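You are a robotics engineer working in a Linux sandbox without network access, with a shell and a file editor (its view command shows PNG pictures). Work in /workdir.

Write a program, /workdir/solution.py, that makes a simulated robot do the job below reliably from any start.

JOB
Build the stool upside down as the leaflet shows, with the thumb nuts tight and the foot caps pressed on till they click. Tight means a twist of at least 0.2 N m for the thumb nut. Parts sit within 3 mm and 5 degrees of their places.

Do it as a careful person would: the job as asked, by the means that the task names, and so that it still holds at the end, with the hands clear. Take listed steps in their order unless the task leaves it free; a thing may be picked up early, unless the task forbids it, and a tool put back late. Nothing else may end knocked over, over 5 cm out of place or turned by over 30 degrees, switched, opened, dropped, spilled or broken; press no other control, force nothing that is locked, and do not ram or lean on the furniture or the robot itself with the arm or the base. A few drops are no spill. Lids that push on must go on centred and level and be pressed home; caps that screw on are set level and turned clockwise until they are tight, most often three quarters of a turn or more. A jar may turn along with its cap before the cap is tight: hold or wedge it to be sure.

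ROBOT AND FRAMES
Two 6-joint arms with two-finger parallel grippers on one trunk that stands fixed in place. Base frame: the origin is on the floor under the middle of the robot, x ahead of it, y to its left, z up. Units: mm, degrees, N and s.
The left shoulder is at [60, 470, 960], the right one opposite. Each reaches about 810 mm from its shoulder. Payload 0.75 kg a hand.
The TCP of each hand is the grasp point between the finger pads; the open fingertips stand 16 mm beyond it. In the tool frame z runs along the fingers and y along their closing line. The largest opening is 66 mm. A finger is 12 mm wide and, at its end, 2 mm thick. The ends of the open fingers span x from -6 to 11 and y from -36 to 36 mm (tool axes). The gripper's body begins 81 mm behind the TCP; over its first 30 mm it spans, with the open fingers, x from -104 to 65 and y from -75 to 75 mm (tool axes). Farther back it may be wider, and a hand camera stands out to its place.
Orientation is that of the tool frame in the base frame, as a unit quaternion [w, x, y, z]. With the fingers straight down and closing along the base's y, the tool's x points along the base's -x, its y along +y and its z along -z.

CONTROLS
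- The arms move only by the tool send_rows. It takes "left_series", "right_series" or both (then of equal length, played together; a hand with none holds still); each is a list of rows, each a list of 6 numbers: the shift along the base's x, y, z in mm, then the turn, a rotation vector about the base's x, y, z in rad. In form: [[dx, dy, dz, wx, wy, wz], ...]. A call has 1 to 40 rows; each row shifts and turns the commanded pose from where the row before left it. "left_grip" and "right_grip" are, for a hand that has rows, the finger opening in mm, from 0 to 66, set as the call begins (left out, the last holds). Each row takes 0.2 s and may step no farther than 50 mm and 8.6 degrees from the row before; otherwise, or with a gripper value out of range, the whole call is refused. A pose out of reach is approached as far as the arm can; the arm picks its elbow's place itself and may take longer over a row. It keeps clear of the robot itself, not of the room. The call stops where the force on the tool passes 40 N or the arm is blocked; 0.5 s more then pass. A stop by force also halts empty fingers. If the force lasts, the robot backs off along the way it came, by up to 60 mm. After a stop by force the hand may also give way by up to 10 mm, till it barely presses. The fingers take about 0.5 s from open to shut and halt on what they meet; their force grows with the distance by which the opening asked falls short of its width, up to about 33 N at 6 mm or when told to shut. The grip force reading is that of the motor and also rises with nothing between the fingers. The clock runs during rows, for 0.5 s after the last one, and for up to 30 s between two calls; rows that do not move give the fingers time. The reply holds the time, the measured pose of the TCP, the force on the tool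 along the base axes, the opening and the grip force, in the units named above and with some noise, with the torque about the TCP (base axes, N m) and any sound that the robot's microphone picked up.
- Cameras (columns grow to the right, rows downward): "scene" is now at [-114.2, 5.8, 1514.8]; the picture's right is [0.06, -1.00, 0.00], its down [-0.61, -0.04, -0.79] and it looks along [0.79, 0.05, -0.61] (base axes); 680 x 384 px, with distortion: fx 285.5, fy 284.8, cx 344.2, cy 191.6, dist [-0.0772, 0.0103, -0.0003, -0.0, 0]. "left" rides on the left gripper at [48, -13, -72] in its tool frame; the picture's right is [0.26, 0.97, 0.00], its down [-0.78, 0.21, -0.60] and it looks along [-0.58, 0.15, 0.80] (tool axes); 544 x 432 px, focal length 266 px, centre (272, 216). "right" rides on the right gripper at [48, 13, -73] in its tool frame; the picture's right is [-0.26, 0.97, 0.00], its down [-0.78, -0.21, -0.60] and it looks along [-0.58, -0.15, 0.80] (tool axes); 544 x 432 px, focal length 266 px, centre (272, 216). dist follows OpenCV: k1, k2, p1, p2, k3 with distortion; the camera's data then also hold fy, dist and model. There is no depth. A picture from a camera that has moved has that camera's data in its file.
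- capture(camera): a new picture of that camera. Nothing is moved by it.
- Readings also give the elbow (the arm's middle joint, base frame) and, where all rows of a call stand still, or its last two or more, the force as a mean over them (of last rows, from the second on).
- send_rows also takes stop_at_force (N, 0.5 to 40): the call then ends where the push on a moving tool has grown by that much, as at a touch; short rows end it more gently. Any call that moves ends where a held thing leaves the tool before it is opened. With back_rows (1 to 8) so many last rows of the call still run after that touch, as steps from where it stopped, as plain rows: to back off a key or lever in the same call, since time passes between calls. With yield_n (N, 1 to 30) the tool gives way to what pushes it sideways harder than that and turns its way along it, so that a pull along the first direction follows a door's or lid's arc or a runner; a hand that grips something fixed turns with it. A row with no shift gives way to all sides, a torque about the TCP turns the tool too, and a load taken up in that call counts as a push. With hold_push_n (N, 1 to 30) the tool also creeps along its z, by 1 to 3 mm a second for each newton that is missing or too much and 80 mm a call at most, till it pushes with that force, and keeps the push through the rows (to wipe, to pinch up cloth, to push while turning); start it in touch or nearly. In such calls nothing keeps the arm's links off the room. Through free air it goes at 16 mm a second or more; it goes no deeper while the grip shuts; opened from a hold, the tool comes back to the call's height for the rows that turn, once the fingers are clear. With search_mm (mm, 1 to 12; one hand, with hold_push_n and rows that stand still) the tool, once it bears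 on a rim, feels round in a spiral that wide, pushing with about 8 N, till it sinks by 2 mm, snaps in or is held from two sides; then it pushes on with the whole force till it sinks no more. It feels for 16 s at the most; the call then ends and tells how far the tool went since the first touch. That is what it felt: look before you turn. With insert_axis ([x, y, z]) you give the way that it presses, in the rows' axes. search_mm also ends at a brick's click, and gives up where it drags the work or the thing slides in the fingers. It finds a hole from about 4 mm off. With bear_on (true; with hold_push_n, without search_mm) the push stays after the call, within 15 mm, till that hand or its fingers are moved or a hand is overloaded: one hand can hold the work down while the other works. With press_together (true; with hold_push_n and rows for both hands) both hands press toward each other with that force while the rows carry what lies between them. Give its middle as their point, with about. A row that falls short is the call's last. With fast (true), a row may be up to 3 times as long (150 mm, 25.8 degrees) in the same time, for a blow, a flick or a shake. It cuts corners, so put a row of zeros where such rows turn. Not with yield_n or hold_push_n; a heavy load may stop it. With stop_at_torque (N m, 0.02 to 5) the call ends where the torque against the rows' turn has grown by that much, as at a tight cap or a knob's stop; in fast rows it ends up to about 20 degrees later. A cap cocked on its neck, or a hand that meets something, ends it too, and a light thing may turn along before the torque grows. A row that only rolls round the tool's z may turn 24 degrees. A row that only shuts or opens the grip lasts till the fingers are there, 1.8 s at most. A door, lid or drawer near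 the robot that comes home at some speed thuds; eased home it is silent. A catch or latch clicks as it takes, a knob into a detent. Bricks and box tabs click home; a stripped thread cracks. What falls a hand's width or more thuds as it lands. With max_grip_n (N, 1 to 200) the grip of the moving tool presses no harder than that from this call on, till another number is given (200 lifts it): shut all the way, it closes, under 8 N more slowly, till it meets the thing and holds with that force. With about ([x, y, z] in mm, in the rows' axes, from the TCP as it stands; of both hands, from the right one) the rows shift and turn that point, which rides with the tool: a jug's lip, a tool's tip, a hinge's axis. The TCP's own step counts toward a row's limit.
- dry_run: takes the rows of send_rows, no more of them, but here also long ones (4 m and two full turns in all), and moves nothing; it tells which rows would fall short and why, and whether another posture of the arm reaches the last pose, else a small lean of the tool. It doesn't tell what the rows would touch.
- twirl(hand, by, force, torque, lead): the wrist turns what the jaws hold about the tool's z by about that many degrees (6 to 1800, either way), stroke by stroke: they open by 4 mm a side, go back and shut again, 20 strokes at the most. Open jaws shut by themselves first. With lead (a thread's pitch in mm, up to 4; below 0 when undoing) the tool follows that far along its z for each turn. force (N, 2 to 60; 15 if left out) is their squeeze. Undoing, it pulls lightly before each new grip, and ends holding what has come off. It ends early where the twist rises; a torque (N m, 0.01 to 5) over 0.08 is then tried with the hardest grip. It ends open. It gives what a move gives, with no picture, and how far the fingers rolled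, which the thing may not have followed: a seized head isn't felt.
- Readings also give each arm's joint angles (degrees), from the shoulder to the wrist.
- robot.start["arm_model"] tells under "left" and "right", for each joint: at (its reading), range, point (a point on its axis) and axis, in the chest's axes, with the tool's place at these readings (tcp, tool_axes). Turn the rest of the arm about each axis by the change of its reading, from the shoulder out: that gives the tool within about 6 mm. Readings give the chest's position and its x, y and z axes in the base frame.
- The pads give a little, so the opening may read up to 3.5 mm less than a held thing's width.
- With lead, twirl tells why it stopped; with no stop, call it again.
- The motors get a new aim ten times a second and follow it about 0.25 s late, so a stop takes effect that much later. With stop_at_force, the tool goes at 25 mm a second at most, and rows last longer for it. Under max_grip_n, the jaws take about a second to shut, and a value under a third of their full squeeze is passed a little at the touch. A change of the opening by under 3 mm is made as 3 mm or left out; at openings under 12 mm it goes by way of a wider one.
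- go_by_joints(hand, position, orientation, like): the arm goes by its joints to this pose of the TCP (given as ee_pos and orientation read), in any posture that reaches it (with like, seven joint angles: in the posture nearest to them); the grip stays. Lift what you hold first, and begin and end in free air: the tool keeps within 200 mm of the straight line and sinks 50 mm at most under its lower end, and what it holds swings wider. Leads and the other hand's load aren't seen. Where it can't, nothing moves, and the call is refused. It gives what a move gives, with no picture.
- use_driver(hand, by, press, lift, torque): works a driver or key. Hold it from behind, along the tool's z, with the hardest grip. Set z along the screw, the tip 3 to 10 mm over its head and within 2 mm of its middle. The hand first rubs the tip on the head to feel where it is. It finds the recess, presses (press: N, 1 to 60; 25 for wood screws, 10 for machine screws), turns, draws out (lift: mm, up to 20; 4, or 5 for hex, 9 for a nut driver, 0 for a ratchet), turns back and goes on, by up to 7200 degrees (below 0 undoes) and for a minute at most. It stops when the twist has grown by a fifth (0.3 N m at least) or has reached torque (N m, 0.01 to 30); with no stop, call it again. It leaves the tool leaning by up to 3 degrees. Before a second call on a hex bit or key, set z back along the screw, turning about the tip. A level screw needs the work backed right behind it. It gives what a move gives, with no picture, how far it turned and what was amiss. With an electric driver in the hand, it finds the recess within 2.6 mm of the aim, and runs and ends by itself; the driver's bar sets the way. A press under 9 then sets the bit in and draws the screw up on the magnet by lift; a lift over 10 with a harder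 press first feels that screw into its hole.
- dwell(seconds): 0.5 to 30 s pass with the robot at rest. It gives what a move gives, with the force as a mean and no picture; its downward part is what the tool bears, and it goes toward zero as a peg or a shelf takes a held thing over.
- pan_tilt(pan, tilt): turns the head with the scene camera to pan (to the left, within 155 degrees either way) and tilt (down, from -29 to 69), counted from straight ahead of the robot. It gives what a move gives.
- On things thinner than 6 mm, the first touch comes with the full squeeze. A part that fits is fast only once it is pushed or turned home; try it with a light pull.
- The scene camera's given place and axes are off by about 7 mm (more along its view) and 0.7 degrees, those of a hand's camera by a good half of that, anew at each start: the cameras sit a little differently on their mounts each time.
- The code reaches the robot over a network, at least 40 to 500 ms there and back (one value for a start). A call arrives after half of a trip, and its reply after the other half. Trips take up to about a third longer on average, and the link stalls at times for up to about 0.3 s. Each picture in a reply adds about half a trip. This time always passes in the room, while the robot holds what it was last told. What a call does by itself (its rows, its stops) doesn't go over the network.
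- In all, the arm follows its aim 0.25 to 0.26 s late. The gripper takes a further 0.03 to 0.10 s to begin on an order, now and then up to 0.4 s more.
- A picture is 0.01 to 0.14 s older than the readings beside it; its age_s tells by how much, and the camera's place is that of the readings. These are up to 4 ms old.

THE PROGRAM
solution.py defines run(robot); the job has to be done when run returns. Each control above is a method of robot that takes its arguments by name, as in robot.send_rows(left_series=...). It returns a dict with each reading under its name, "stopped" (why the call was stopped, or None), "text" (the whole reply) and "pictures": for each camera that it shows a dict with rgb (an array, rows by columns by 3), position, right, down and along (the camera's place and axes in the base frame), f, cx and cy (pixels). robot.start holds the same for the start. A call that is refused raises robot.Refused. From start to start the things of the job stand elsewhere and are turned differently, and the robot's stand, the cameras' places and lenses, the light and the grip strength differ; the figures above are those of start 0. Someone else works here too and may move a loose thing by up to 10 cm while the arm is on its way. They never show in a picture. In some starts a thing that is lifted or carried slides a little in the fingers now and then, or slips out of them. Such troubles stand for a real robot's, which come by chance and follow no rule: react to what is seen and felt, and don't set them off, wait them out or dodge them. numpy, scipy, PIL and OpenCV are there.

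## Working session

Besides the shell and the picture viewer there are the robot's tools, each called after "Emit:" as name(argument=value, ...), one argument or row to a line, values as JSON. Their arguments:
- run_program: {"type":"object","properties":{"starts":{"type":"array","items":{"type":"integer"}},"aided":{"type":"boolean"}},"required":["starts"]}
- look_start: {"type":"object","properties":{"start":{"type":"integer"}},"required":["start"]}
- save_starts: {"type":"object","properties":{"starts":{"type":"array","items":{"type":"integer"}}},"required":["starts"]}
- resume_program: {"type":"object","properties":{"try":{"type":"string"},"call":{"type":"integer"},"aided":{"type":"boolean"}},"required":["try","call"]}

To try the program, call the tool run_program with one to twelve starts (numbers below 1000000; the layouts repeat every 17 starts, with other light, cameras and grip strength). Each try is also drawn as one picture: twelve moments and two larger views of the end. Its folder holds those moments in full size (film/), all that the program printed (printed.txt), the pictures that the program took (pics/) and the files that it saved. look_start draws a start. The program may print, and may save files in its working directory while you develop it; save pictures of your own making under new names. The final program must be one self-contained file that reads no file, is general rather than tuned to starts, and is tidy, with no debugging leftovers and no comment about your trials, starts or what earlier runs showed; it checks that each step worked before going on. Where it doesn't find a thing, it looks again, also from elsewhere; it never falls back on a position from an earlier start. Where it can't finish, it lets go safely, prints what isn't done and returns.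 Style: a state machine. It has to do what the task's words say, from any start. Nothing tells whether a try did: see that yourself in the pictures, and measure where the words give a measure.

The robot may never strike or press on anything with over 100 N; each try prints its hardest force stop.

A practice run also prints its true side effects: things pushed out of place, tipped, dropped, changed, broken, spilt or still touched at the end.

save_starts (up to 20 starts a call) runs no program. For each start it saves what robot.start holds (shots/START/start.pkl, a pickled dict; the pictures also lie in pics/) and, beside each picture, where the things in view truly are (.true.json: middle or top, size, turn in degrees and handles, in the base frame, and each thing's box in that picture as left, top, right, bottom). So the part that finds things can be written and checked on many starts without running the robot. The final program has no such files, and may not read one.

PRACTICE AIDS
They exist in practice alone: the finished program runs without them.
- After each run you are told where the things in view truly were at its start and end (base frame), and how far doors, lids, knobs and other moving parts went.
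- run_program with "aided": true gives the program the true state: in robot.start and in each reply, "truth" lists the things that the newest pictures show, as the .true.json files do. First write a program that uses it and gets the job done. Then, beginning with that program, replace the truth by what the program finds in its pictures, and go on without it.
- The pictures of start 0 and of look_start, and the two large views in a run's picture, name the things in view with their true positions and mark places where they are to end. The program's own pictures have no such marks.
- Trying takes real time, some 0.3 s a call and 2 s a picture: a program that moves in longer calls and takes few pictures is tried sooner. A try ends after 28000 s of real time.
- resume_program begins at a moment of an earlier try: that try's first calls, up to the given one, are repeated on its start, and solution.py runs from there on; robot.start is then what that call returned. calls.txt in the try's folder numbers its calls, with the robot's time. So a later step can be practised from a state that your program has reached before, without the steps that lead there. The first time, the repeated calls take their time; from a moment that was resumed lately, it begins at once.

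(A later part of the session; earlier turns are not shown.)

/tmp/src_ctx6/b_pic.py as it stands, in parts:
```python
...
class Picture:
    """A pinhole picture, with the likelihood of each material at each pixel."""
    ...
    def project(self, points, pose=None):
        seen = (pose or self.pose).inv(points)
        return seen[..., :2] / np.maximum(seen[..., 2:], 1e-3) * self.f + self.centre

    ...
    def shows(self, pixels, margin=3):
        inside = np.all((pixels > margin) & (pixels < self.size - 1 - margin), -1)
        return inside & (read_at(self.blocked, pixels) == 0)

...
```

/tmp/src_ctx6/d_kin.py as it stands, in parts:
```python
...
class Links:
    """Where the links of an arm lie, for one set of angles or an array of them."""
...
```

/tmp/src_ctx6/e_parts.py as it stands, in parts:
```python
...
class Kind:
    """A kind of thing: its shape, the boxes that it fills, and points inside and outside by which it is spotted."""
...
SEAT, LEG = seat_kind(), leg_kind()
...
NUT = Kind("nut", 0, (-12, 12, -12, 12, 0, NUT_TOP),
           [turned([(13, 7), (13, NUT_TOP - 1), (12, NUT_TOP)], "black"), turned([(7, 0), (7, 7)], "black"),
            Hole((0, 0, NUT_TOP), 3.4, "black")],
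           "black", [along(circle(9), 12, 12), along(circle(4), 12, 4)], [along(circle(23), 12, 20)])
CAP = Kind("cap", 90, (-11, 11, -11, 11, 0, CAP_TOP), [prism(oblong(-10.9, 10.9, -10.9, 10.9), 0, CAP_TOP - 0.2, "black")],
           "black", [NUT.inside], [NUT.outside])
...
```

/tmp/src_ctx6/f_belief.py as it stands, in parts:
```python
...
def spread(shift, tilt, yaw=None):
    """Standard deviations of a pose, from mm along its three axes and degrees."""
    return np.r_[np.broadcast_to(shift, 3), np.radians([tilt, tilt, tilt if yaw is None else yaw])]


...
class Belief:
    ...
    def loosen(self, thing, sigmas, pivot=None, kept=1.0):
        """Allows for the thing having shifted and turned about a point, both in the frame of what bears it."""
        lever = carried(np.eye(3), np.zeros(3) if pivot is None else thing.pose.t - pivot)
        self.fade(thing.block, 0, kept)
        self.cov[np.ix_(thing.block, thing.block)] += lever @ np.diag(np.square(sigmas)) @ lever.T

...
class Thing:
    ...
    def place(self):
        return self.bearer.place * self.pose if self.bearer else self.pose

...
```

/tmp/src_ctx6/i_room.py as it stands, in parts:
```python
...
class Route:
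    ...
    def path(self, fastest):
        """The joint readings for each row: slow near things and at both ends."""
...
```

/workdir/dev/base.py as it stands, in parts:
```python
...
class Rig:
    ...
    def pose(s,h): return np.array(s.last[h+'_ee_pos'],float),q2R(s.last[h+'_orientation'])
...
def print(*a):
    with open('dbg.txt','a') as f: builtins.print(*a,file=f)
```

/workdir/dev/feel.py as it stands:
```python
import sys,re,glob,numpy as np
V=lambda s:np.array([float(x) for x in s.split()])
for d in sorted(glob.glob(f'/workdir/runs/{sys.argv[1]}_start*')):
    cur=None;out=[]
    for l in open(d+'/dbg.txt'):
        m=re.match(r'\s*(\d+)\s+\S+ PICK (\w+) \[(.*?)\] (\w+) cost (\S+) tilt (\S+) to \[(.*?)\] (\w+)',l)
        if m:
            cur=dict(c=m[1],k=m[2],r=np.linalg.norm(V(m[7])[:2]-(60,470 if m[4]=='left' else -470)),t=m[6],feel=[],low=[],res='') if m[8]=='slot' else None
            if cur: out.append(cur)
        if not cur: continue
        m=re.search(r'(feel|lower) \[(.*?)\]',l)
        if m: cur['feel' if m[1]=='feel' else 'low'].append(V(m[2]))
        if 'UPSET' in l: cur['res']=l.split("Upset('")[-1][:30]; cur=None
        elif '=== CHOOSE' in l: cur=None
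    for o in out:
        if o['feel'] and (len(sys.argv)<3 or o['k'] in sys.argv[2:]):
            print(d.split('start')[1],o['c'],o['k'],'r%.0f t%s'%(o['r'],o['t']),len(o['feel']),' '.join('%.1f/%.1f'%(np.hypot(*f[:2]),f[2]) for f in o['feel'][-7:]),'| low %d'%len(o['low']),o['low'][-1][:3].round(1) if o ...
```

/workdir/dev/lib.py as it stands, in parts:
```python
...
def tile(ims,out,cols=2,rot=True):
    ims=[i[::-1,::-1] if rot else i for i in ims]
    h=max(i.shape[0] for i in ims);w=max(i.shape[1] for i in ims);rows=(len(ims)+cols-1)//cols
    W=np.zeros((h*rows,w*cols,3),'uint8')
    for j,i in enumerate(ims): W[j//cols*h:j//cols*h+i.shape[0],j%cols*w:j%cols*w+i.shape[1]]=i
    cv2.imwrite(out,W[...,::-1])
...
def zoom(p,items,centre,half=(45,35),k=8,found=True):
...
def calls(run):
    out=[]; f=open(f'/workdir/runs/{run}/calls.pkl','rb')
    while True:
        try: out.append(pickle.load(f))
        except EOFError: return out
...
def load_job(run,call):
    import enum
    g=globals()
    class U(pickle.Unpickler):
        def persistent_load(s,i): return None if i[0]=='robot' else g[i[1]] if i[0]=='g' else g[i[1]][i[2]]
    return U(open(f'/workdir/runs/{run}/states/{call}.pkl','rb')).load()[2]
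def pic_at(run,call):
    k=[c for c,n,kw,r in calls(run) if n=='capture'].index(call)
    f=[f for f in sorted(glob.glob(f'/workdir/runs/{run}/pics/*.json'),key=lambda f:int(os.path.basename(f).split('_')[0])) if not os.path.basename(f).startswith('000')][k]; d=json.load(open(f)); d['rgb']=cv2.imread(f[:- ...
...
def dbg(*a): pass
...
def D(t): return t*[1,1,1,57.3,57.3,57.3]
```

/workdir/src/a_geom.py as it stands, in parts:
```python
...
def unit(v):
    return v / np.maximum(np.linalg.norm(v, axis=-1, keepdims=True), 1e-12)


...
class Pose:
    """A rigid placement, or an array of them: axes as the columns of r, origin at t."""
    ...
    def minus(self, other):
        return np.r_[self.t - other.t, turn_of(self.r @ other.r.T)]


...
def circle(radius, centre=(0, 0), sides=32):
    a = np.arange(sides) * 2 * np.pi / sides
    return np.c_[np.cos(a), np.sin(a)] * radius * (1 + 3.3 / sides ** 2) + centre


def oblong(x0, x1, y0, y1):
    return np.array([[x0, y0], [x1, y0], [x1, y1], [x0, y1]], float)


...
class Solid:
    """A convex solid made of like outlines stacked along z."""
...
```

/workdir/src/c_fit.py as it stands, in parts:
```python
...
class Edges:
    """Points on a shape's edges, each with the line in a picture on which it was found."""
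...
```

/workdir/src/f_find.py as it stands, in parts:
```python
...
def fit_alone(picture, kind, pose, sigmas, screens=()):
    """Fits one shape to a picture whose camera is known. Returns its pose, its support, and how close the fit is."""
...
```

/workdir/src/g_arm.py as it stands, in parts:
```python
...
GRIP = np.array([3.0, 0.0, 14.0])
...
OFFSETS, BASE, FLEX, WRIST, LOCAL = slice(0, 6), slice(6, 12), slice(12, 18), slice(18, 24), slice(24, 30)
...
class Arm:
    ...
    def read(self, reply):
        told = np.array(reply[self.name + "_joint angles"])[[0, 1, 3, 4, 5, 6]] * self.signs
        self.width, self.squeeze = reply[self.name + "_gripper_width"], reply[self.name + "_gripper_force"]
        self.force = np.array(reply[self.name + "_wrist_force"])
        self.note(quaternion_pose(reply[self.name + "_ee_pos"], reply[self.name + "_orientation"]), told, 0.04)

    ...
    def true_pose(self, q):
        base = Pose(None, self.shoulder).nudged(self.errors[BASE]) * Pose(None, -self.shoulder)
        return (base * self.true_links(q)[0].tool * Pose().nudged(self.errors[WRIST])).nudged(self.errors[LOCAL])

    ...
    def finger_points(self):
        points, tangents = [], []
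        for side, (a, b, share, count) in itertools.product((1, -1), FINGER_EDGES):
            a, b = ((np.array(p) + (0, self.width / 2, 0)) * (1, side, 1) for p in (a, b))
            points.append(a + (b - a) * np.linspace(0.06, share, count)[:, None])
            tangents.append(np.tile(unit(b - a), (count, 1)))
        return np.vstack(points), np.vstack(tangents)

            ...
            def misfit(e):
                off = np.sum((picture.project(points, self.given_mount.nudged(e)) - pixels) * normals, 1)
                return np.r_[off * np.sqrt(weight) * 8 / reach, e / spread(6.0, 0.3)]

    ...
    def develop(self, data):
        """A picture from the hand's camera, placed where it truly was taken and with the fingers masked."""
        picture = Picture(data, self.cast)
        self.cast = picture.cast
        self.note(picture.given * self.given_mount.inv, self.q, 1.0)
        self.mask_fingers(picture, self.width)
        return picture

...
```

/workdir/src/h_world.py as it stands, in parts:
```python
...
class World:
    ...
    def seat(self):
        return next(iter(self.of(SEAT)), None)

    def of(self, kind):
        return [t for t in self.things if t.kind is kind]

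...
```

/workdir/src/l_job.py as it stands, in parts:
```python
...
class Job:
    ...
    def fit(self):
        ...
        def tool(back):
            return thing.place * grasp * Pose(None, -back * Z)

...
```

View /tmp/m.png

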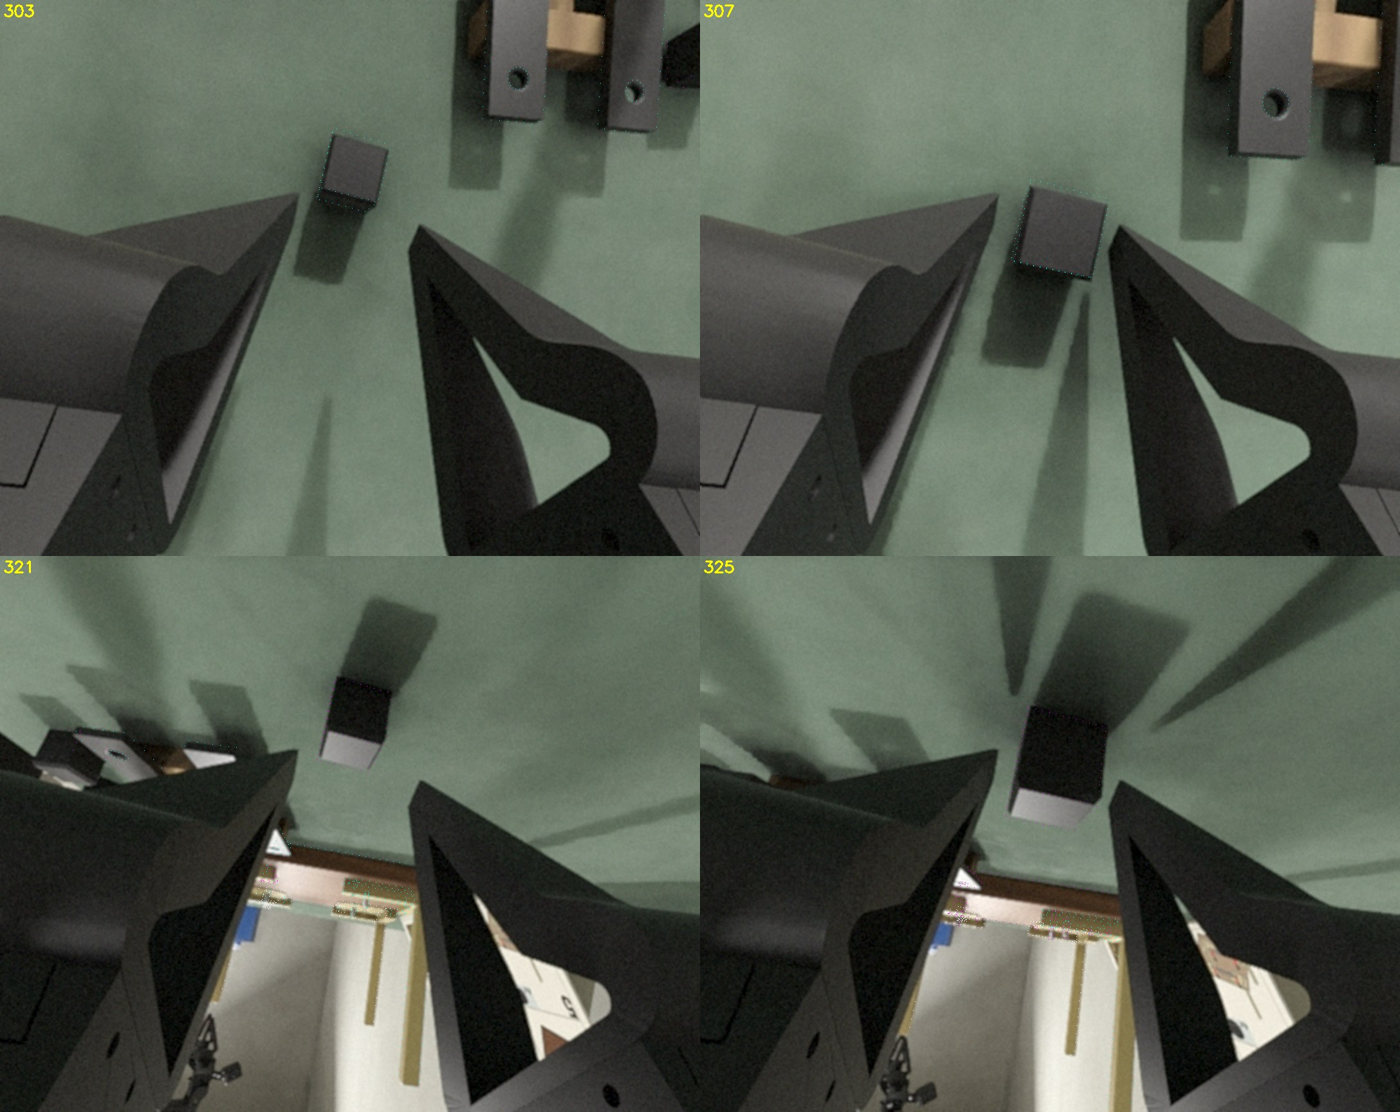

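```bash
cd /workdir; sed -n 70,200p dev/lib.py | grep -A22 "def load_job\|def pic_at\|def reply_at"; cat > dev/drift.py <<'E'
exec(open('/workdir/dev/lib.py').read())
run=sys.argv[1]
ks=sorted(int(os.path.basename(f)[:-4]) for f in glob.glob(f'/workdir/runs/{run}/states/*.pkl'))
last=None
for k in ks:
    if len(sys.argv)>2 and not int(sys.argv[2])<=k<=int(sys.argv[3]): continue
    job=load_job(run,k)
    if job.state.name not in('PICK','CHECK','FIT','TIGHTEN'): continue
    out=[]
    for arm in job.arms:
        q=np.array([-10.*arm.side,35,90,0,55,0]); arm.errors[LOCAL]=0
        p=job.world.table.place.inv*arm.true_pose(q)
        out.append(np.r_[p.t-Links(arm.shoulder,q).tool.t+(0,0,740)].round(1))
    print(k,job.state.name,*out,'table %.1f'%job.world.table.place.t[2], 'seat',job.world.seat.place.t.round(1),job.world.seat.pose.t[2].round(1))
E
python3 dev/drift.py 025_start9
```

```text
def load_job(run,call):
    import enum
    g=globals()
    class U(pickle.Unpickler):
        def persistent_load(s,i): return None if i[0]=='robot' else g[i[1]] if i[0]=='g' else g[i[1]][i[2]]
    return U(open(f'/workdir/runs/{run}/states/{call}.pkl','rb')).load()[2]
def pic_at(run,call):
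    k=[c for c,n,kw,r in calls(run) if n=='capture'].index(call)
    f=[f for f in sorted(glob.glob(f'/workdir/runs/{run}/pics/*.json'),key=lambda f:int(os.path.basename(f).split('_')[0])) if not os.path.basename(f).startswith('000')][k]; d=json.load(open(f)); d['rgb']=cv2.imread(f[:-4]+'png')[...,::-1]; return d
def reply_at(run,call): return next(r for c,n,kw,r in calls(run) if c==call)
def dbg(*a): pass
def dbg_look(*a): pass
def D(t): return t*[1,1,1,57.3,57.3,57.3]
40 PICK [-4.5 -0.8  2. ] [-8.9 -2.5  0.9] table 738.5 seat [487.2 -14.3 738.5] -0.0
51 FIT [-4.4 -0.7  1.9] [-8.3 -3.   0.6] table 738.9 seat [487.4 -14.2 738.9] -0.0
70 CHECK [-4.3 -0.7  2. ] [-8.2 -2.9  0.5] table 738.8 seat [487.5 -14.2 738.8] -0.0
71 PICK [-4.3 -0.7  2. ] [-8.1 -2.9  0.6] table 739.0 seat [487.1 -14.  738.9] -0.0
89 PICK [-4.4 -0.8  2. ] [-8.4 -2.8  0.9] table 738.8 seat [487.  -14.  738.8] 0.0
98 FIT [-4.3 -0.8  2. ] [-8.3 -2.7  0.9] table 738.9 seat [487. -14. 739.] 0.0
114 CHECK [-4.3 -0.8  2. ] [-8.2 -2.7  0.8] table 738.9 seat [487.1 -14.3 739. ] 0.0
115 PICK [-4.3 -0.8  2. ] [-8.2 -2.7  0.8] table 739.0 seat [487.1 -14.3 739. ] 0.1
137 PICK [-4.1 -0.6  2. ] [-8.1 -2.8  0.7] table 739.2 seat [487.9 -14.3 739.2] 0.1
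151 FIT [-5.1 -0.6  1.9] [-8.2 -2.8  0.7] table 738.8 seat [488.  -14.3 738.9] 0.0
171 CHECK [-5.1 -0.6  2. ] [-8.1 -2.8  0.7] table 738.9 seat [487.6 -14.  738.9] 0.1
172 PICK [-5.  -0.7  2. ] [-8.1 -2.8  0.7] table 738.9 seat [487.5 -14.3 738.9] 0.1
190 PICK [-4.  -0.2  2.6] [-8.1 -2.7  0.7] table 738.9 seat [487.7 -14.1 738.8] -0.0
196 PICK [-4.  -0.2  2.6] [-8.1 -2.8  0.7] table 738.9 seat [487.7 -14.1 738.9] -0.0
207 FIT [-4.3 -0.1  2.4] [-8.1 -2.8  0.7] table 739.0 seat [488.1 -13.8 739. ] 0.1
224 CHECK [-4.4 -0.   2.4] [-8.1 -2.8  0.7] table 738.9 seat [488.6 -13.9 739. ] 0.1
225 PICK [-4.4  0.   2.4] [-8.1 -2.8  0.7] table 738.9 seat [488.4 -13.8 739. ] 0.1
234 FIT [-4.8 -0.1  2.1] [-8.1 -2.8  0.7] table 739.0 seat [488.5 -14.1 739. ] 0.1
298 CHECK [-4.8 -0.1  2. ] [-8.1 -2.8  0.7] table 739.1 seat [488.  -13.5 739.1] 0.1
301 PICK [-4.8 -0.1  2. ] [-8.1 -2.8  0.7] table 739.1 seat [488.1 -13.6 739.2] 0.1
319 PICK [-4.8 -0.   2.1] [-8.1 -2.8  0.7] table 739.2 seat [488.  -13.6 739.2] 0.1
331 FIT [-4.9  0.   1.9] [-8.1 -2.8  0.7] table 739.2 seat [487.4 -13.9 739.3] 0.1
```

```bash
cd /workdir; cat > dev/relook.py <<'E'
exec(open('/workdir/dev/lib.py').read())
import copy
def setup(run,call):
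    ks=sorted(int(os.path.basename(f)[:-4]) for f in glob.glob(f'/workdir/runs/{run}/states/*.pkl'))
    k=max(k for k in ks if k<call); job=load_job(run,k); C=calls(run)
    rep=[r for c,n,kw,r in C if c<call and 'left_ee_pos' in r][-1]
    for arm in job.arms: arm.read(rep)
    name=next(kw['camera'] for c,n,kw,r in C if c==call)
    arm=next(a for a in job.arms if a.name==name)
    return job,arm,arm.develop(pic_at(run,call))
if __name__=='__main__':
  run=sys.argv[1]
  for call in map(int,sys.argv[2:]):
    for s,a in ((0.6,0.12),(2,0.4),(4,0.8)):
        job,arm,p=setup(run,call); before=arm.place; cam=arm.camera.place
        b=arm.block[LOCAL]; job.belief.cov[b,b]+=spread(s,a)**2
        near=[t for t in job.world.things if t.shape and np.linalg.norm(t.place.t-p.pose.t)<400+150*(t.kind is SEAT) and p.shows(p.project(t.place(t.kind.inside)),-40).any()]
        sup=job.belief.fit(p,arm.camera,near,near)
        print(call,s,D(arm.place.minus(before)).round(1),' '.join('%s %.2f'%(t.kind.name[:4],v) for t,v in sup.items()),'q',arm.q.round())
E
python3 dev/relook.py 025_start9 303 305 307 321 323 325
```

```text
303 0.6 [-0.3  0.6 -0.8 -0.  -0.1  0.4] stra 0.55 stra 0.63 cap 0.61 cap 0.32 q [  5.  36.  97. -40.  61. -57.]
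303 2 [-0.5  0.9 -0.8 -0.1 -0.2  0.5] stra 0.53 stra 0.63 cap 0.63 cap 0.26 q [  5.  36.  97. -40.  61. -57.]
303 4 [-0.7  1.  -0.7 -0.2 -0.3  0.6] stra 0.57 stra 0.62 cap 0.63 cap 0.32 q [  5.  36.  97. -40.  61. -57.]
305 0.6 [-0.2 -0.7 -1.6  0.1 -0.   0.1] stra 0.40 stra 0.62 cap 0.68 q [  3.  39.  97. -42.  59. -55.]
305 2 [-0.5  0.8 -1.  -0.2 -0.2  0.8] stra 0.42 stra 0.58 cap 0.55 q [  3.  39.  97. -42.  59. -55.]
305 4 [-0.3 -0.7 -1.3 -0.  -1.  -0.5] stra 0.59 stra 0.42 cap 0.77 q [  3.  39.  97. -42.  59. -55.]
307 0.6 [-0.4 -0.6 -1.7  0.1 -0.2 -0. ] stra 0.45 stra 0.55 cap 0.54 q [  2.  41.  97. -43.  57. -55.]
307 2 [-0.4 -0.6 -1.6  0.1 -0.3 -0.1] stra 0.45 stra 0.56 cap 0.57 q [  2.  41.  97. -43.  57. -55.]
307 4 [-0.4 -0.6 -1.5  0.2 -0.3 -0.1] stra 0.40 stra 0.56 cap 0.60 q [  2.  41.  97. -43.  57. -55.]
321 0.6 [ 0.1  0.8 -0.4 -0.1 -0.1  0. ] seat 0.47 leg 0.79 leg 0.25 stra 0.52 stra 0.38 cap 0.46 cap 0.21 q [  4.  36.  95. -40.  63. 122.]
321 2 [ 0.1  1.2 -0.2 -0.  -0.1  0.1] seat 0.44 leg 0.79 leg 0.21 stra 0.52 stra 0.47 cap 0.46 cap 0.29 q [  4.  36.  95. -40.  63. 122.]
321 4 [ 0.   0.8 -0.4 -0.1 -0.1  0.2] seat 0.43 leg 0.78 leg 0.21 stra 0.52 stra 0.33 cap 0.47 cap 0.14 q [  4.  36.  95. -40.  63. 122.]
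323 0.6 [ 0.4  0.1 -0.4 -0.1 -0.1  0.1] seat 0.41 leg 0.68 leg 0.25 stra 0.47 cap 0.47 q [  2.  39.  96. -41.  59. 123.]
323 2 [ 0.3  1.2  0.1  0.  -0.3  0.1] seat 0.38 leg 0.67 leg 0.39 stra 0.51 cap 0.46 q [  2.  39.  96. -41.  59. 123.]
323 4 [ 0.2  1.  -0.   0.  -0.4  0.1] seat 0.43 leg 0.67 leg 0.39 stra 0.53 cap 0.44 q [  2.  39.  96. -41.  59. 123.]
325 0.6 [ 0.6  1.5 -0.  -0.2  0.   0.1] seat 0.31 leg 0.80 leg 0.35 stra 0.31 cap 0.40 q [  1.  40.  97. -44.  57. 125.]
325 2 [ 0.6  1.8  0.   0.  -0.4  0.2] seat 0.39 leg 0.73 leg 0.30 stra 0.54 cap 0.40 q [  1.  40.  97. -44.  57. 125.]
325 4 [ 0.5  2.1  0.2  0.  -0.5  0.2] seat 0.40 leg 0.73 leg 0.29 stra 0.54 cap 0.34 q [  1.  40.  97. -44.  57. 125.]
```

```bash
cd /workdir; cat > /tmp/z.py <<'E'
import sys; sys.argv=sys.argv[:1]
exec(open('/workdir/dev/relook.py').read().split("if __name__")[0])
ims=[]
for run,call in (('025_start9',307),('025_start9',325),('025_start9',231)):
    job,arm,p=setup(run,call)
    cap=min(job.world.of(CAP),key=lambda t:np.linalg.norm(t.place.t-arm.place.t))
    print(call,'mount',D(arm.camera.pose.minus(arm.given_mount)),'cap in tool',(arm.place.inv*cap.place)((0,0,15)), 'f',p.f)
    pl,sup,_=fit_alone(p,CAP,cap.place,spread(6,1,5))
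    pl,sup,_=fit_alone(p,CAP,pl,spread(6,1,5))
    print('  free',D(pl.minus(cap.place)),sup,(arm.place.inv*pl)((0,0,15)))
    e=Edges(p,CAP.shape,cap.place,3)
    im=zoom(p,[(e,cap.place)],p.project(cap.place(CAP.middle)),half=(70,55),k=5)
    pts,_=arm.finger_points()
    c=p.project(cap.place(CAP.middle)); x0,y0=(c-(70,55)).astype(int)
    for u in p.project(arm.place(pts)): cv2.circle(im,tuple(((u-(x0,y0)+.5)*5).astype(int).tolist()),2,(255,255,0),-1)
    ims.append(im)
tile(ims,'/tmp/m.png',2,False)
E
python3 /tmp/z.py; grep -n "look l" runs/025_start9/dbg.txt | awk '$2>=225 && $2<=235' | cut -c1-150; cat src/f_find.py | grep -A22 "def fit_alone"
```

```text
307 mount [ 1.04 -1.43 -1.8  -0.22 -0.08 -0.03] cap in tool [ 1.08  0.72 13.64] f 266.1
  free [-0.46 -1.13 -5.38 -0.46  0.75 -0.09] 0.751412429378531 [-1.15  0.92 18.65]
325 mount [ 1.04 -1.43 -1.8  -0.22 -0.08 -0.03] cap in tool [ 4.32 -1.08 13.4 ] f 266.1
  free [-0.07  1.7   0.86  2.18 -0.92  1.86] 0.5114942528735632 [ 4.74 -1.45 12.07]
231 mount [ 1.04 -1.43 -1.8  -0.22 -0.08 -0.03] cap in tool [ 5.13 -0.19 14.09] f 266.1
  free [ 1.04  0.07 -0.67  1.2  -2.1  -0.32] 0.5125628140703518 [ 4.54 -0.1  14.73]
467: 225  414.0   look l [ 0.41 -0.23  0.28 -0.03 -0.03  0.05] seat 0.44 leg 0.69 leg 0.68
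477: 227  420.0   look l [-1.26 -0.04 -0.18 -0.01  0.11  0.03] seat 1.00 stra 0.46 stra 0.62 cap 0.47
481: 229  422.4   look l [-0.37 -0.13 -0.17 -0.05  0.04  0.02] stra 0.43 stra 0.68 cap 0.41
485: 231  424.5   look l [-0.22  0.24 -0.03 -0.06 -0.01  0.  ] stra 0.44 stra 0.76 cap 0.39
489: 234  429.0   look l [-0.34 -0.32  0.17 -0.04 -0.03 -0.01] stra 0.57 stra 0.58 cap 0.39 | held 0.39473684210526316 [ 0.44  0.43 -0.18 -1.87 -0.09 
def fit_alone(picture, kind, pose, sigmas, screens=()):
    """Fits one shape to a picture whose camera is known. Returns its pose, its support, and how close the fit is."""
    start = pose
    prior = np.diag(1 / np.square(np.maximum(sigmas, 1e-6)))
    for reach in (5, 3, 2, 2):
        edges = Edges(picture, kind.shape, pose, reach, screens, 2.0)
        if edges.expected < 12 or len(edges.points) < 5:
            return pose, 0.0, 0.0
        for scale in (0.5, 0.3):
            normal, pull = edges.equations(picture, pose, reach * scale)
            pose = pose.nudged(-np.linalg.solve(normal + prior, pull + prior @ pose.minus(start)))
    closeness = np.sum(np.sqrt(edges.weight) * np.exp(-(edges.misfit(picture, pose) / 0.6) ** 2)) / edges.expected
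    return pose, edges.support(picture, pose), closeness


def hole_depth(picture, pose):
    """How much darker the middle of a nut's top is than the face around it."""
    ring, middle = (read_at(picture.paint["dark"], picture.project(pose(along(circle(r), NUT_TOP, 12)))) for r in (8, 1.2))
    return np.percentile(middle, 70) - np.percentile(ring, 75)


def coarse_turn(picture, things, reach):
    """The turn of the camera, of so many degrees at most, after which the colours suit these things best; and if they do."""
```

View /tmp/m.png

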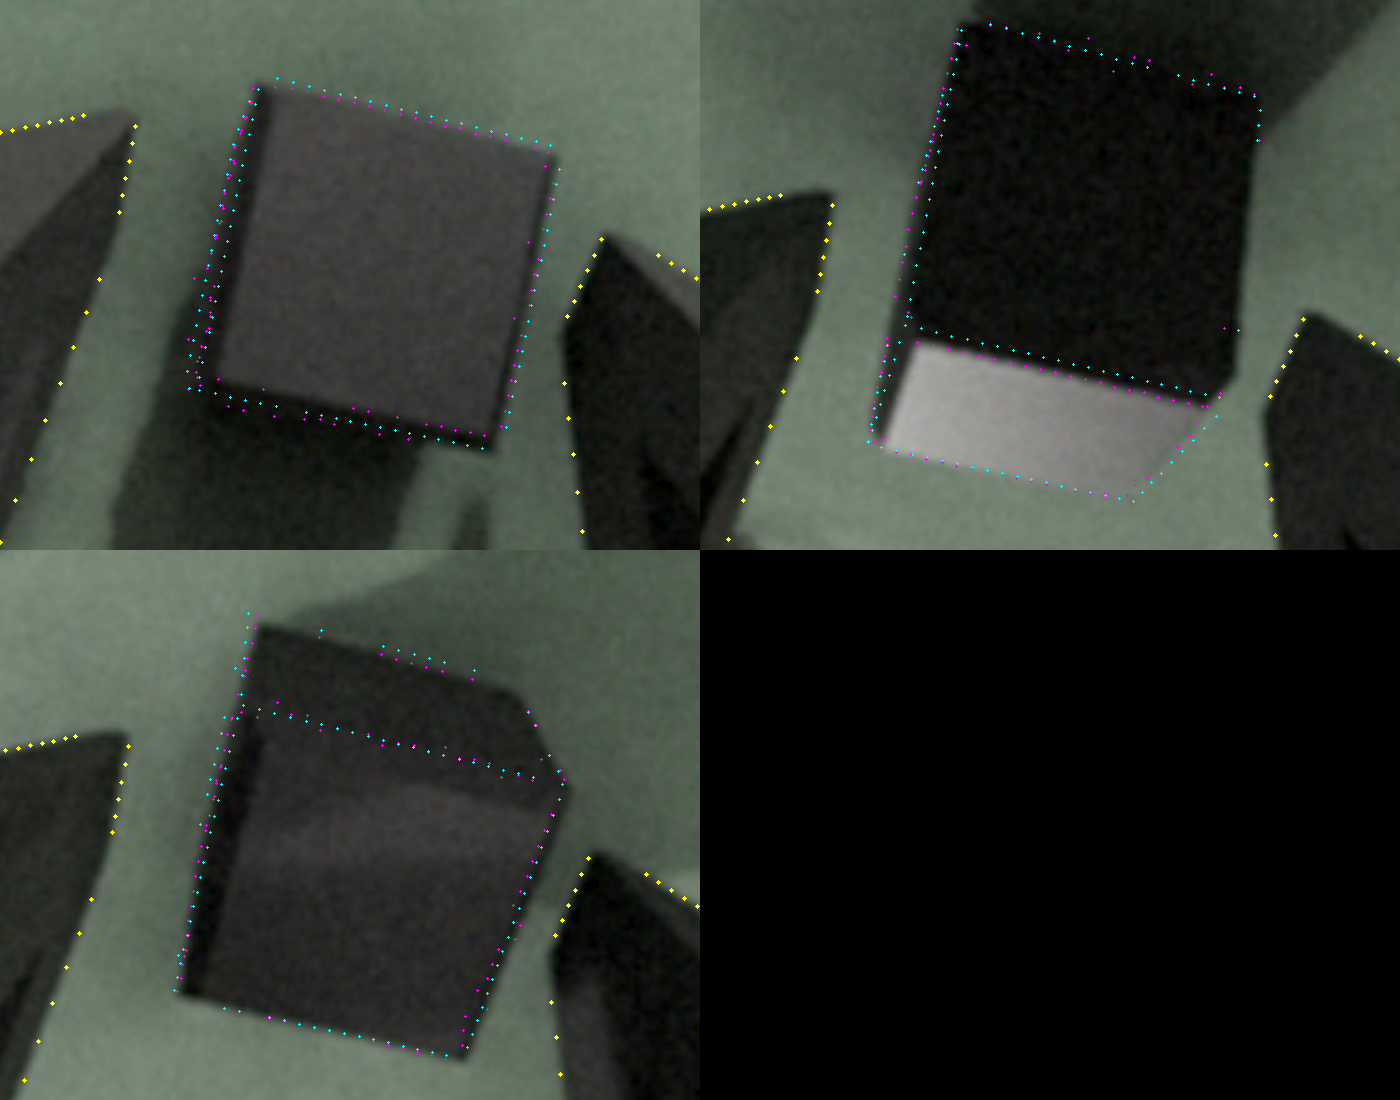

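```bash
cd /workdir; cat > /tmp/z.py <<'E'
import sys; sys.argv=sys.argv[:1]
exec(open('/workdir/dev/relook.py').read().split("if __name__")[0])
ims=[]
for run,call in (('025_start9',325),('025_start9',331),('025_start9',310),('025_start9',299)):
    job,arm,p=setup(run,call)
    c=p.project(arm.place(GRIP+(0,0,2 if call!=299 else 45)))
    p.rgb=255*(p.rgb/255)**.6
    im=zoom(p,[],c,half=(58,46),k=6)
    ims.append(im)
tile(ims,'/tmp/m.png',2,True)
E
python3 /tmp/z.py; python3 -c "
import json,glob
f=sorted(glob.glob('/workdir/shots/*/pics/*scene*.true.json'))[0]
d=json.load(open(f))
print([t for t in (d if isinstance(d,list) else d.get('things',d)) if 'cap' in str(t)][:1])"
```

```text
[{'name': 'foot cap', 'centre': [557.0, 497.0, 752.0], 'size': [22.0, 22.0, 24.0], 'yaw': -13.0, 'tilt': 0, 'foot_top_z': [740.0, 764.0], 'box': [215, 233, 225, 243]}]
```

View /tmp/m.png

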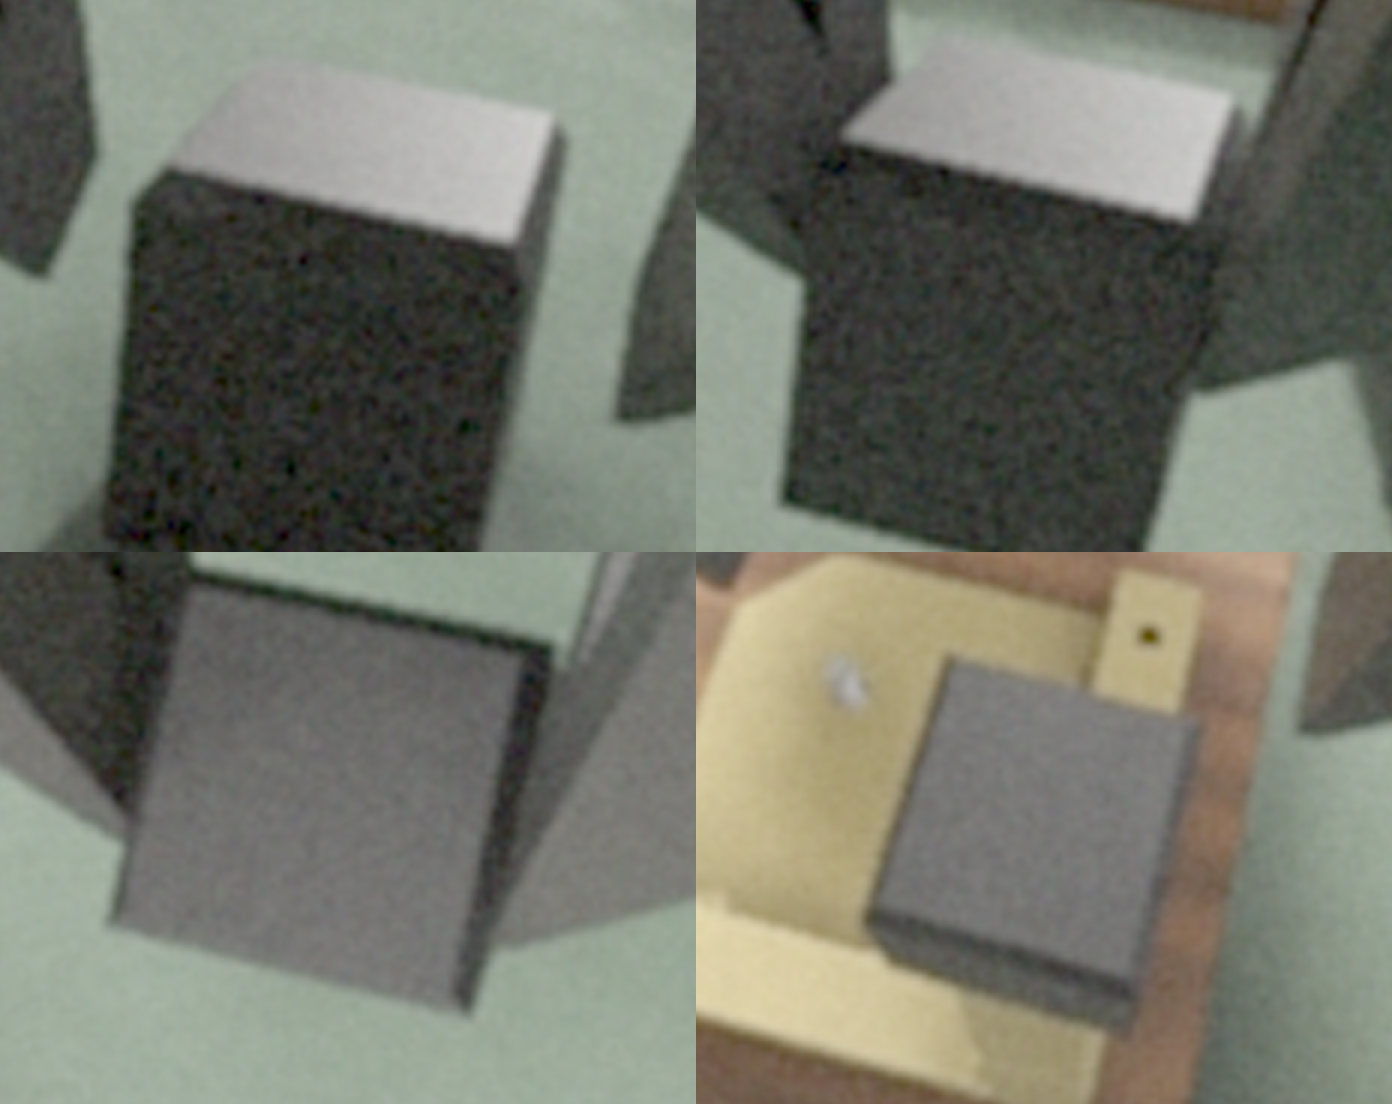

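```bash
cd /workdir; sed -n '/^class Solid/,/^def along/p' src/a_geom.py | head -120; cat src/b_pic.py | sed -n '/def seek/,$p'
```

```text
class Solid:
    """A convex solid made of like outlines stacked along z."""

    def __init__(self, levels, paint, creases=False):
        self.paint = paint
        v = np.array([np.c_[ring, np.full(len(ring), z)] for ring, z in levels])
        m, n, _ = v.shape
        ahead = np.roll(v, -1, axis=1)
        sides = unit(np.cross(ahead[:-1] - v[:-1], v[1:] - v[:-1])).reshape(-1, 3)
        self.normals = np.vstack([sides, -Z, Z])
        self.offsets = np.r_[np.sum(sides * v[:-1].reshape(-1, 3), 1), -v[0, 0, 2], v[-1, 0, 2]]
        face = np.arange((m - 1) * n).reshape(m - 1, n)
        below = np.vstack([np.full(n, face.size), face])
        above = np.vstack([face, np.full(n, face.size + 1)])
        self.starts = np.vstack([v.reshape(-1, 3), v[:-1].reshape(-1, 3)])
        self.ends = np.vstack([ahead.reshape(-1, 3), v[1:].reshape(-1, 3)])
        self.left = np.r_[below.ravel(), np.roll(face, 1, axis=1).ravel()]
        self.right = np.r_[above.ravel(), face.ravel()]
        bend = np.sum(self.normals[self.left] * self.normals[self.right], 1)
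        self.sharp = (bend < 0.5) & creases
        self.corners = v.reshape(-1, 3)
        self.centre = self.corners.mean(0)
        self.radius = np.linalg.norm(self.corners - self.centre, axis=1).max()

    def edges(self, eye):
        """Edges that face the eye: their numbers, and whether each is an outline."""
        facing = self.normals @ eye > self.offsets
        outline = facing[self.left] != facing[self.right]
        index = np.flatnonzero(outline | (self.sharp & facing[self.left]))
        return index, outline[index]

    def hides(self, points, eye, grow=-0.15):
        """Which of the points it hides from the eye."""
        rays = eye - points
        along = np.clip(np.sum((self.centre - points) * rays, 1) / np.sum(rays ** 2, 1), 0, 1)
        gap = np.linalg.norm(points + along[:, None] * rays - self.centre, axis=1)
        near = np.flatnonzero(gap < self.radius + abs(grow))
        room = self.offsets + grow - points[near] @ self.normals.T
        rate = rays[near] @ self.normals.T
        cut = room / np.where(abs(rate) < 1e-9, 1e-9, rate)
        first = np.where(rate <= -1e-9, cut, 0).max(1, initial=0)
        last = np.where(rate > -1e-9, cut, 1).min(1, initial=1)
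        hidden = np.zeros(len(points), bool)
        hidden[near] = first < last
        return hidden


class Hole:
    """The upper rim of a hole."""

    def __init__(self, centre, radius, paint):
        self.paint = paint
        self.centre = np.array(centre, float)
        self.starts = np.c_[circle(radius, centre[:2]), np.full(32, centre[2])]
        self.ends = np.roll(self.starts, -1, axis=0)

    def edges(self, eye):
        count = len(self.starts) if eye[2] > self.centre[2] else 0
        return np.arange(count), np.zeros(count, bool)


def turned(profile, paint, centre=(0, 0), sides=32, creases=False):
    return Solid([(circle(r, centre, sides), z) for r, z in profile], paint, creases)


def prism(outline, z0, z1, paint, creases=True):
    return Solid([(outline, z0), (outline, z1)], paint, creases)
    def seek(self, pixels, normals, outline, paint, reach):
        """How far along each normal the edge lies, and how far that is to be trusted."""
        steps = np.arange(-reach - 4, reach + 4.01, 0.5)
        line = pixels[:, None] + steps[None, :, None] * normals[:, None]
        across = normals[:, None, ::-1] * (0.9, -0.9)
        colour = sum(read_at(self.smooth, line + k * across) for k in (-1, 0, 1)) / 3
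        slope = np.linalg.norm(np.gradient(colour, 0.5, axis=1), axis=2)
        strength = slope / np.sqrt(colour.mean(2) + 20)
        inner = np.cumsum(read_at(self.paint[paint], line), 1)
        drop = np.zeros_like(inner)
        drop[:, 6:-6] = (2 * inner[:, 6:-6] - inner[:, :-12] - inner[:, 12:]) / 6
        peak = (slope >= np.roll(slope, 1, 1)) & (slope > np.roll(slope, -1, 1)) & (abs(steps) <= reach)
        clear = strength / (strength + 0.8)
        merit = np.where(outline[:, None], np.clip(drop - 0.12, 0, 0.6) / 0.6 * np.sqrt(clear), 0.7 * clear * (strength > 0.3))
        merit = merit * peak * (1 - 0.5 * (steps / reach) ** 2)
        best = np.clip(merit.argmax(1), 2, len(steps) - 3)
        rows = np.arange(len(pixels))
        before, top, after = (slope[rows, best + k] for k in (-2, 0, 2))
        shift = steps[best] + np.clip(0.5 * (after - before) / np.maximum(2 * top - before - after, 1e-6), -0.5, 0.5)
        usable = self.shows(pixels + normals * shift[:, None])
        return shift, merit[rows, best] * usable


def read_at(image, pixels):
    flat = np.asarray(pixels, np.float32).reshape(-1, 2)
    count = len(flat)
    padded = np.zeros((count // 1024 + 1, 1024, 2), np.float32)
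    padded.reshape(-1, 2)[:count] = flat
    values = cv2.remap(image, padded, None, cv2.INTER_LINEAR, borderMode=cv2.BORDER_REPLICATE)
    return values.reshape((-1,) + image.shape[2:])[:count].reshape(np.shape(pixels)[:-1] + image.shape[2:])
```

```bash
cd /workdir; python3 dev/feel.py 025 cap | cut -c1-330
```

```text
0 294 cap r598 t20 14 1.9/3.2 2.2/7.9 1.5/7.9 0.3/8.7 0.6/-2.3 1.9/-1.7 0.7/-2.9 | low 2 [ 2.2  0.4 13.9] the cap does not sit right')

3 309 cap r578 t15 13 0.4/2.1 0.4/2.2 0.5/2.2 4.1/2.3 0.8/2.2 0.6/2.2 1.2/-4.1 | low 9 [-0.  -0.2  3. ] 
3 355 cap r400 t0 3 0.3/7.8 1.2/-0.7 0.2/-3.5 | low 3 [0.2 1.2 0.6] 
3 401 cap r630 t30 9 0.2/3.0 1.0/-1.3 0.8/-1.4 0.4/-1.3 0.5/-2.1 0.4/-2.2 1.4/-4.3 | low 6 [ 0.6 -1.   0.1] 
3 458 cap r447 t0 7 1.4/4.1 0.6/3.8 1.5/-2.3 1.5/-2.4 0.3/-2.4 0.1/-2.3 1.0/-3.0 | low 4 [-0.2  0.1  0.9] 
5 248 cap r569 t10 6 1.1/6.1 0.7/3.9 1.4/1.4 0.7/-0.5 0.6/-2.5 0.6/-4.5 | low 3 [-0.8 -0.2 -1.5] 
5 274 cap r362 t0 64 0.3/0.1 0.6/0.2 0.7/0.1 0.4/0.2 0.3/-0.0 0.9/0.1 0.9/0.0 | low 0  the cap does not go on')

9 225 cap r471 t5 48 0.5/-1.1 0.6/-1.1 0.6/-1.2 0.7/-1.2 0.9/-1.1 2.0/-2.7 1.3/-4.2 | low 4 [ 0.2 -0.3  1. ] 
```

```bash
cd /workdir; cat > /tmp/capfit.py <<'E'
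import sys; sys.argv=sys.argv[:1]
exec(open('/workdir/dev/relook.py').read().split("if __name__")[0])
import re
data=[]
for run in ('025_start0','025_start3','025_start5','025_start9','025_start2','025_start1'):
    L=open(f'/workdir/runs/{run}/dbg.txt').read().split('\n')
    for i,l in enumerate(L):
        m=re.match(r' *(\d+) +[\d.]+ PICK (cap|nut)',l)
        if m:
            looks=[int(x.split()[0]) for x in L[i:i+25] if '  look ' in x and 'held' not in x][:3]
            for call in looks[1:]:
                job,arm,p=setup(run,call)
                t=min(job.world.of(CAP)+job.world.of(NUT),key=lambda t:np.linalg.norm(t.place.t-arm.place.t))
                if np.linalg.norm(t.place.t-arm.place.t)>70: continue
                job.belief.loosen(t,spread((1.5,1.5,0.1),0,1.5)); job.belief.fit(p,arm.camera,[t],[t])
                data.append((run,call,t.kind.name,p,t.place))
print(len(data),[d[2] for d in data].count('cap'))
pickle.dump([(a,b,c,p.__dict__,pl.r,pl.t) for a,b,c,p,pl in data],open('/tmp/caps.pkl','wb'))
E
python3 /tmp/capfit.py
cat > /tmp/capfit2.py <<'E'
exec(open('/workdir/dev/lib.py').read())
data=[]
for a,b,c,d,r,t in pickle.load(open('/tmp/caps.pkl','rb')):
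    p=Picture.__new__(Picture); p.__dict__=d; data.append((a,b,c,p,Pose(r,t)))
def mk(a,c,h,top,sharp):
    s=Solid([(oblong(-a,a,-a,a),0),(oblong(-a,a,-a,a),top-h),(oblong(c-a,a-c,c-a,a-c),top)],'black',True)
    bend=np.sum(s.normals[s.left]*s.normals[s.right],1); s.sharp=bend<sharp
    return Kind('cap',90,(-11,11,-11,11,0,24),[s],'black')
def score(kind):
    out=[]
    for run,call,name,p,pl in data:
        if name!='cap': continue
        q,sup,cl=fit_alone(p,kind,pl,spread(4,0.3,4))
        out.append((sup,cl,(q.t-pl.t)@unit(pl.t-p.pose.t)))
    o=np.array(out); return '%.3f %.3f depth %.1f +- %.1f'%(*o.mean(0),o[:,2].std())
print('old',score(CAP))
for a,c,h,top,sh in [(11,1,2,24,.6),(11,1,2,24,.95),(11,1,1,24,.8),(11,1.5,1.5,24,.8),(11,1,1.5,24,.6),(11,1.2,2,24,.6),(11,0.8,2,24,.6),(11,1,3,24,.6),(10.9,1,2,24,.6),(11.1,1,2,24,.6),(11,1,2,23.7,.6)]:
    print(a,c,h,top,sh,score(mk(a,c,h,top,sh)))
E
python3 /tmp/capfit2.py
```

```text
28 26
old 0.658 0.377 depth 1.3 +- 1.4
11 1 2 24 0.6 0.655 0.314 depth -0.1 +- 2.3
11 1 2 24 0.95 0.592 0.283 depth -0.6 +- 1.1
11 1 1 24 0.8 0.547 0.259 depth -0.3 +- 1.0
11 1.5 1.5 24 0.8 0.683 0.352 depth -0.7 +- 1.7
11 1 1.5 24 0.6 0.619 0.302 depth 0.2 +- 2.3
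11 1.2 2 24 0.6 0.658 0.343 depth -0.1 +- 2.0
11 0.8 2 24 0.6 0.584 0.297 depth -1.5 +- 2.0
11 1 3 24 0.6 0.669 0.367 depth -0.4 +- 2.4
10.9 1 2 24 0.6 0.665 0.323 depth -0.6 +- 2.3
11.1 1 2 24 0.6 0.590 0.292 depth -0.3 +- 2.1
11 1 2 23.7 0.6 0.637 0.303 depth -0.7 +- 2.3
```

```bash
cd /workdir; python3 - <<'E'
s=open('/tmp/capfit2.py').read()
s=s[:s.index("print('old'")].replace("s.sharp=bend<sharp","s.sharp=(bend<0.3)|((s.starts[:,2]==top)&(s.ends[:,2]==top))")
s+='''
for a in (10.8,11.0):
  for c,h in ((1.2,1.2),(1.3,2),(1.5,1.5),(1.5,2),(1.5,3),(1.8,1.8),(2,2),(1.2,3)):
    print(a,c,h,score(mk(a,c,h,24,0)))
'''
open('/tmp/capfit3.py','w').write(s)
E
python3 /tmp/capfit3.py
```

```text
10.8 1.2 1.2 0.661 0.353 depth -0.6 +- 2.0
10.8 1.3 2 0.675 0.381 depth -1.5 +- 1.4
10.8 1.5 1.5 0.649 0.357 depth -1.9 +- 1.6
10.8 1.5 2 0.691 0.384 depth -2.4 +- 1.5
10.8 1.5 3 0.660 0.352 depth -2.7 +- 1.1
10.8 1.8 1.8 0.552 0.260 depth -3.1 +- 1.7
10.8 2 2 0.490 0.225 depth -3.0 +- 2.1
10.8 1.2 3 0.676 0.353 depth -1.6 +- 1.7
11.0 1.2 1.2 0.637 0.334 depth 0.5 +- 2.3
11.0 1.3 2 0.670 0.368 depth -0.4 +- 1.8
11.0 1.5 1.5 0.664 0.372 depth -0.4 +- 1.9
11.0 1.5 2 0.690 0.394 depth -0.8 +- 1.6
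11.0 1.5 3 0.657 0.352 depth -1.5 +- 1.3
11.0 1.8 1.8 0.582 0.273 depth -1.8 +- 1.7
11.0 2 2 0.508 0.235 depth -2.5 +- 2.0
11.0 1.2 3 0.682 0.352 depth -0.6 +- 2.0
```

```bash
cd /workdir; python3 - <<'E'
s=open('/tmp/capfit3.py').read()
s=s[:s.index("for a in (10.8")]
s+='''
K=mk(11,1.5,2,24,0); ims=[]
for run,call,name,p,pl in [d for d in data if d[2]=='cap'][1::4][:6]:
    q,sup,cl=fit_alone(p,K,pl,spread(4,0.3,4)); e=Edges(p,K.shape,q,2,(),2.0)
    m=e.misfit(p,q); print(run,call,'%.2f %.2f'%(sup,cl),'outline %.2f +- %.2f'%(np.median(m[e.outline]),m[e.outline].std()),'inner',np.median(m[~e.outline]).round(2) if (~e.outline).any() else None,'depth %.1f'%((q.t-pl.t)@unit(pl.t-p.pose.t)))
    p.rgb=255*(p.rgb/255)**.7
    ims.append(zoom(p,[(e,q)],p.project(q(K.middle)),half=(46,46),k=5))
tile(ims,'/tmp/m.png',3,True)
'''
open('/tmp/capfit4.py','w').write(s)
E
python3 /tmp/capfit4.py
```

```text
025_start0 30 0.53 0.31 outline 0.07 +- 0.77 inner 0.16 depth -1.9
025_start3 315 0.62 0.42 outline 0.15 +- 0.39 inner -0.24 depth 0.0
025_start3 387 0.61 0.39 outline 0.07 +- 0.77 inner -0.06 depth -2.2
025_start3 444 0.80 0.46 outline 0.38 +- 0.44 inner -0.04 depth -1.6
025_start5 254 0.74 0.32 outline 0.52 +- 0.34 inner -0.13 depth -0.7
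025_start9 231 0.58 0.33 outline 0.40 +- 0.31 inner -0.11 depth -1.8
```

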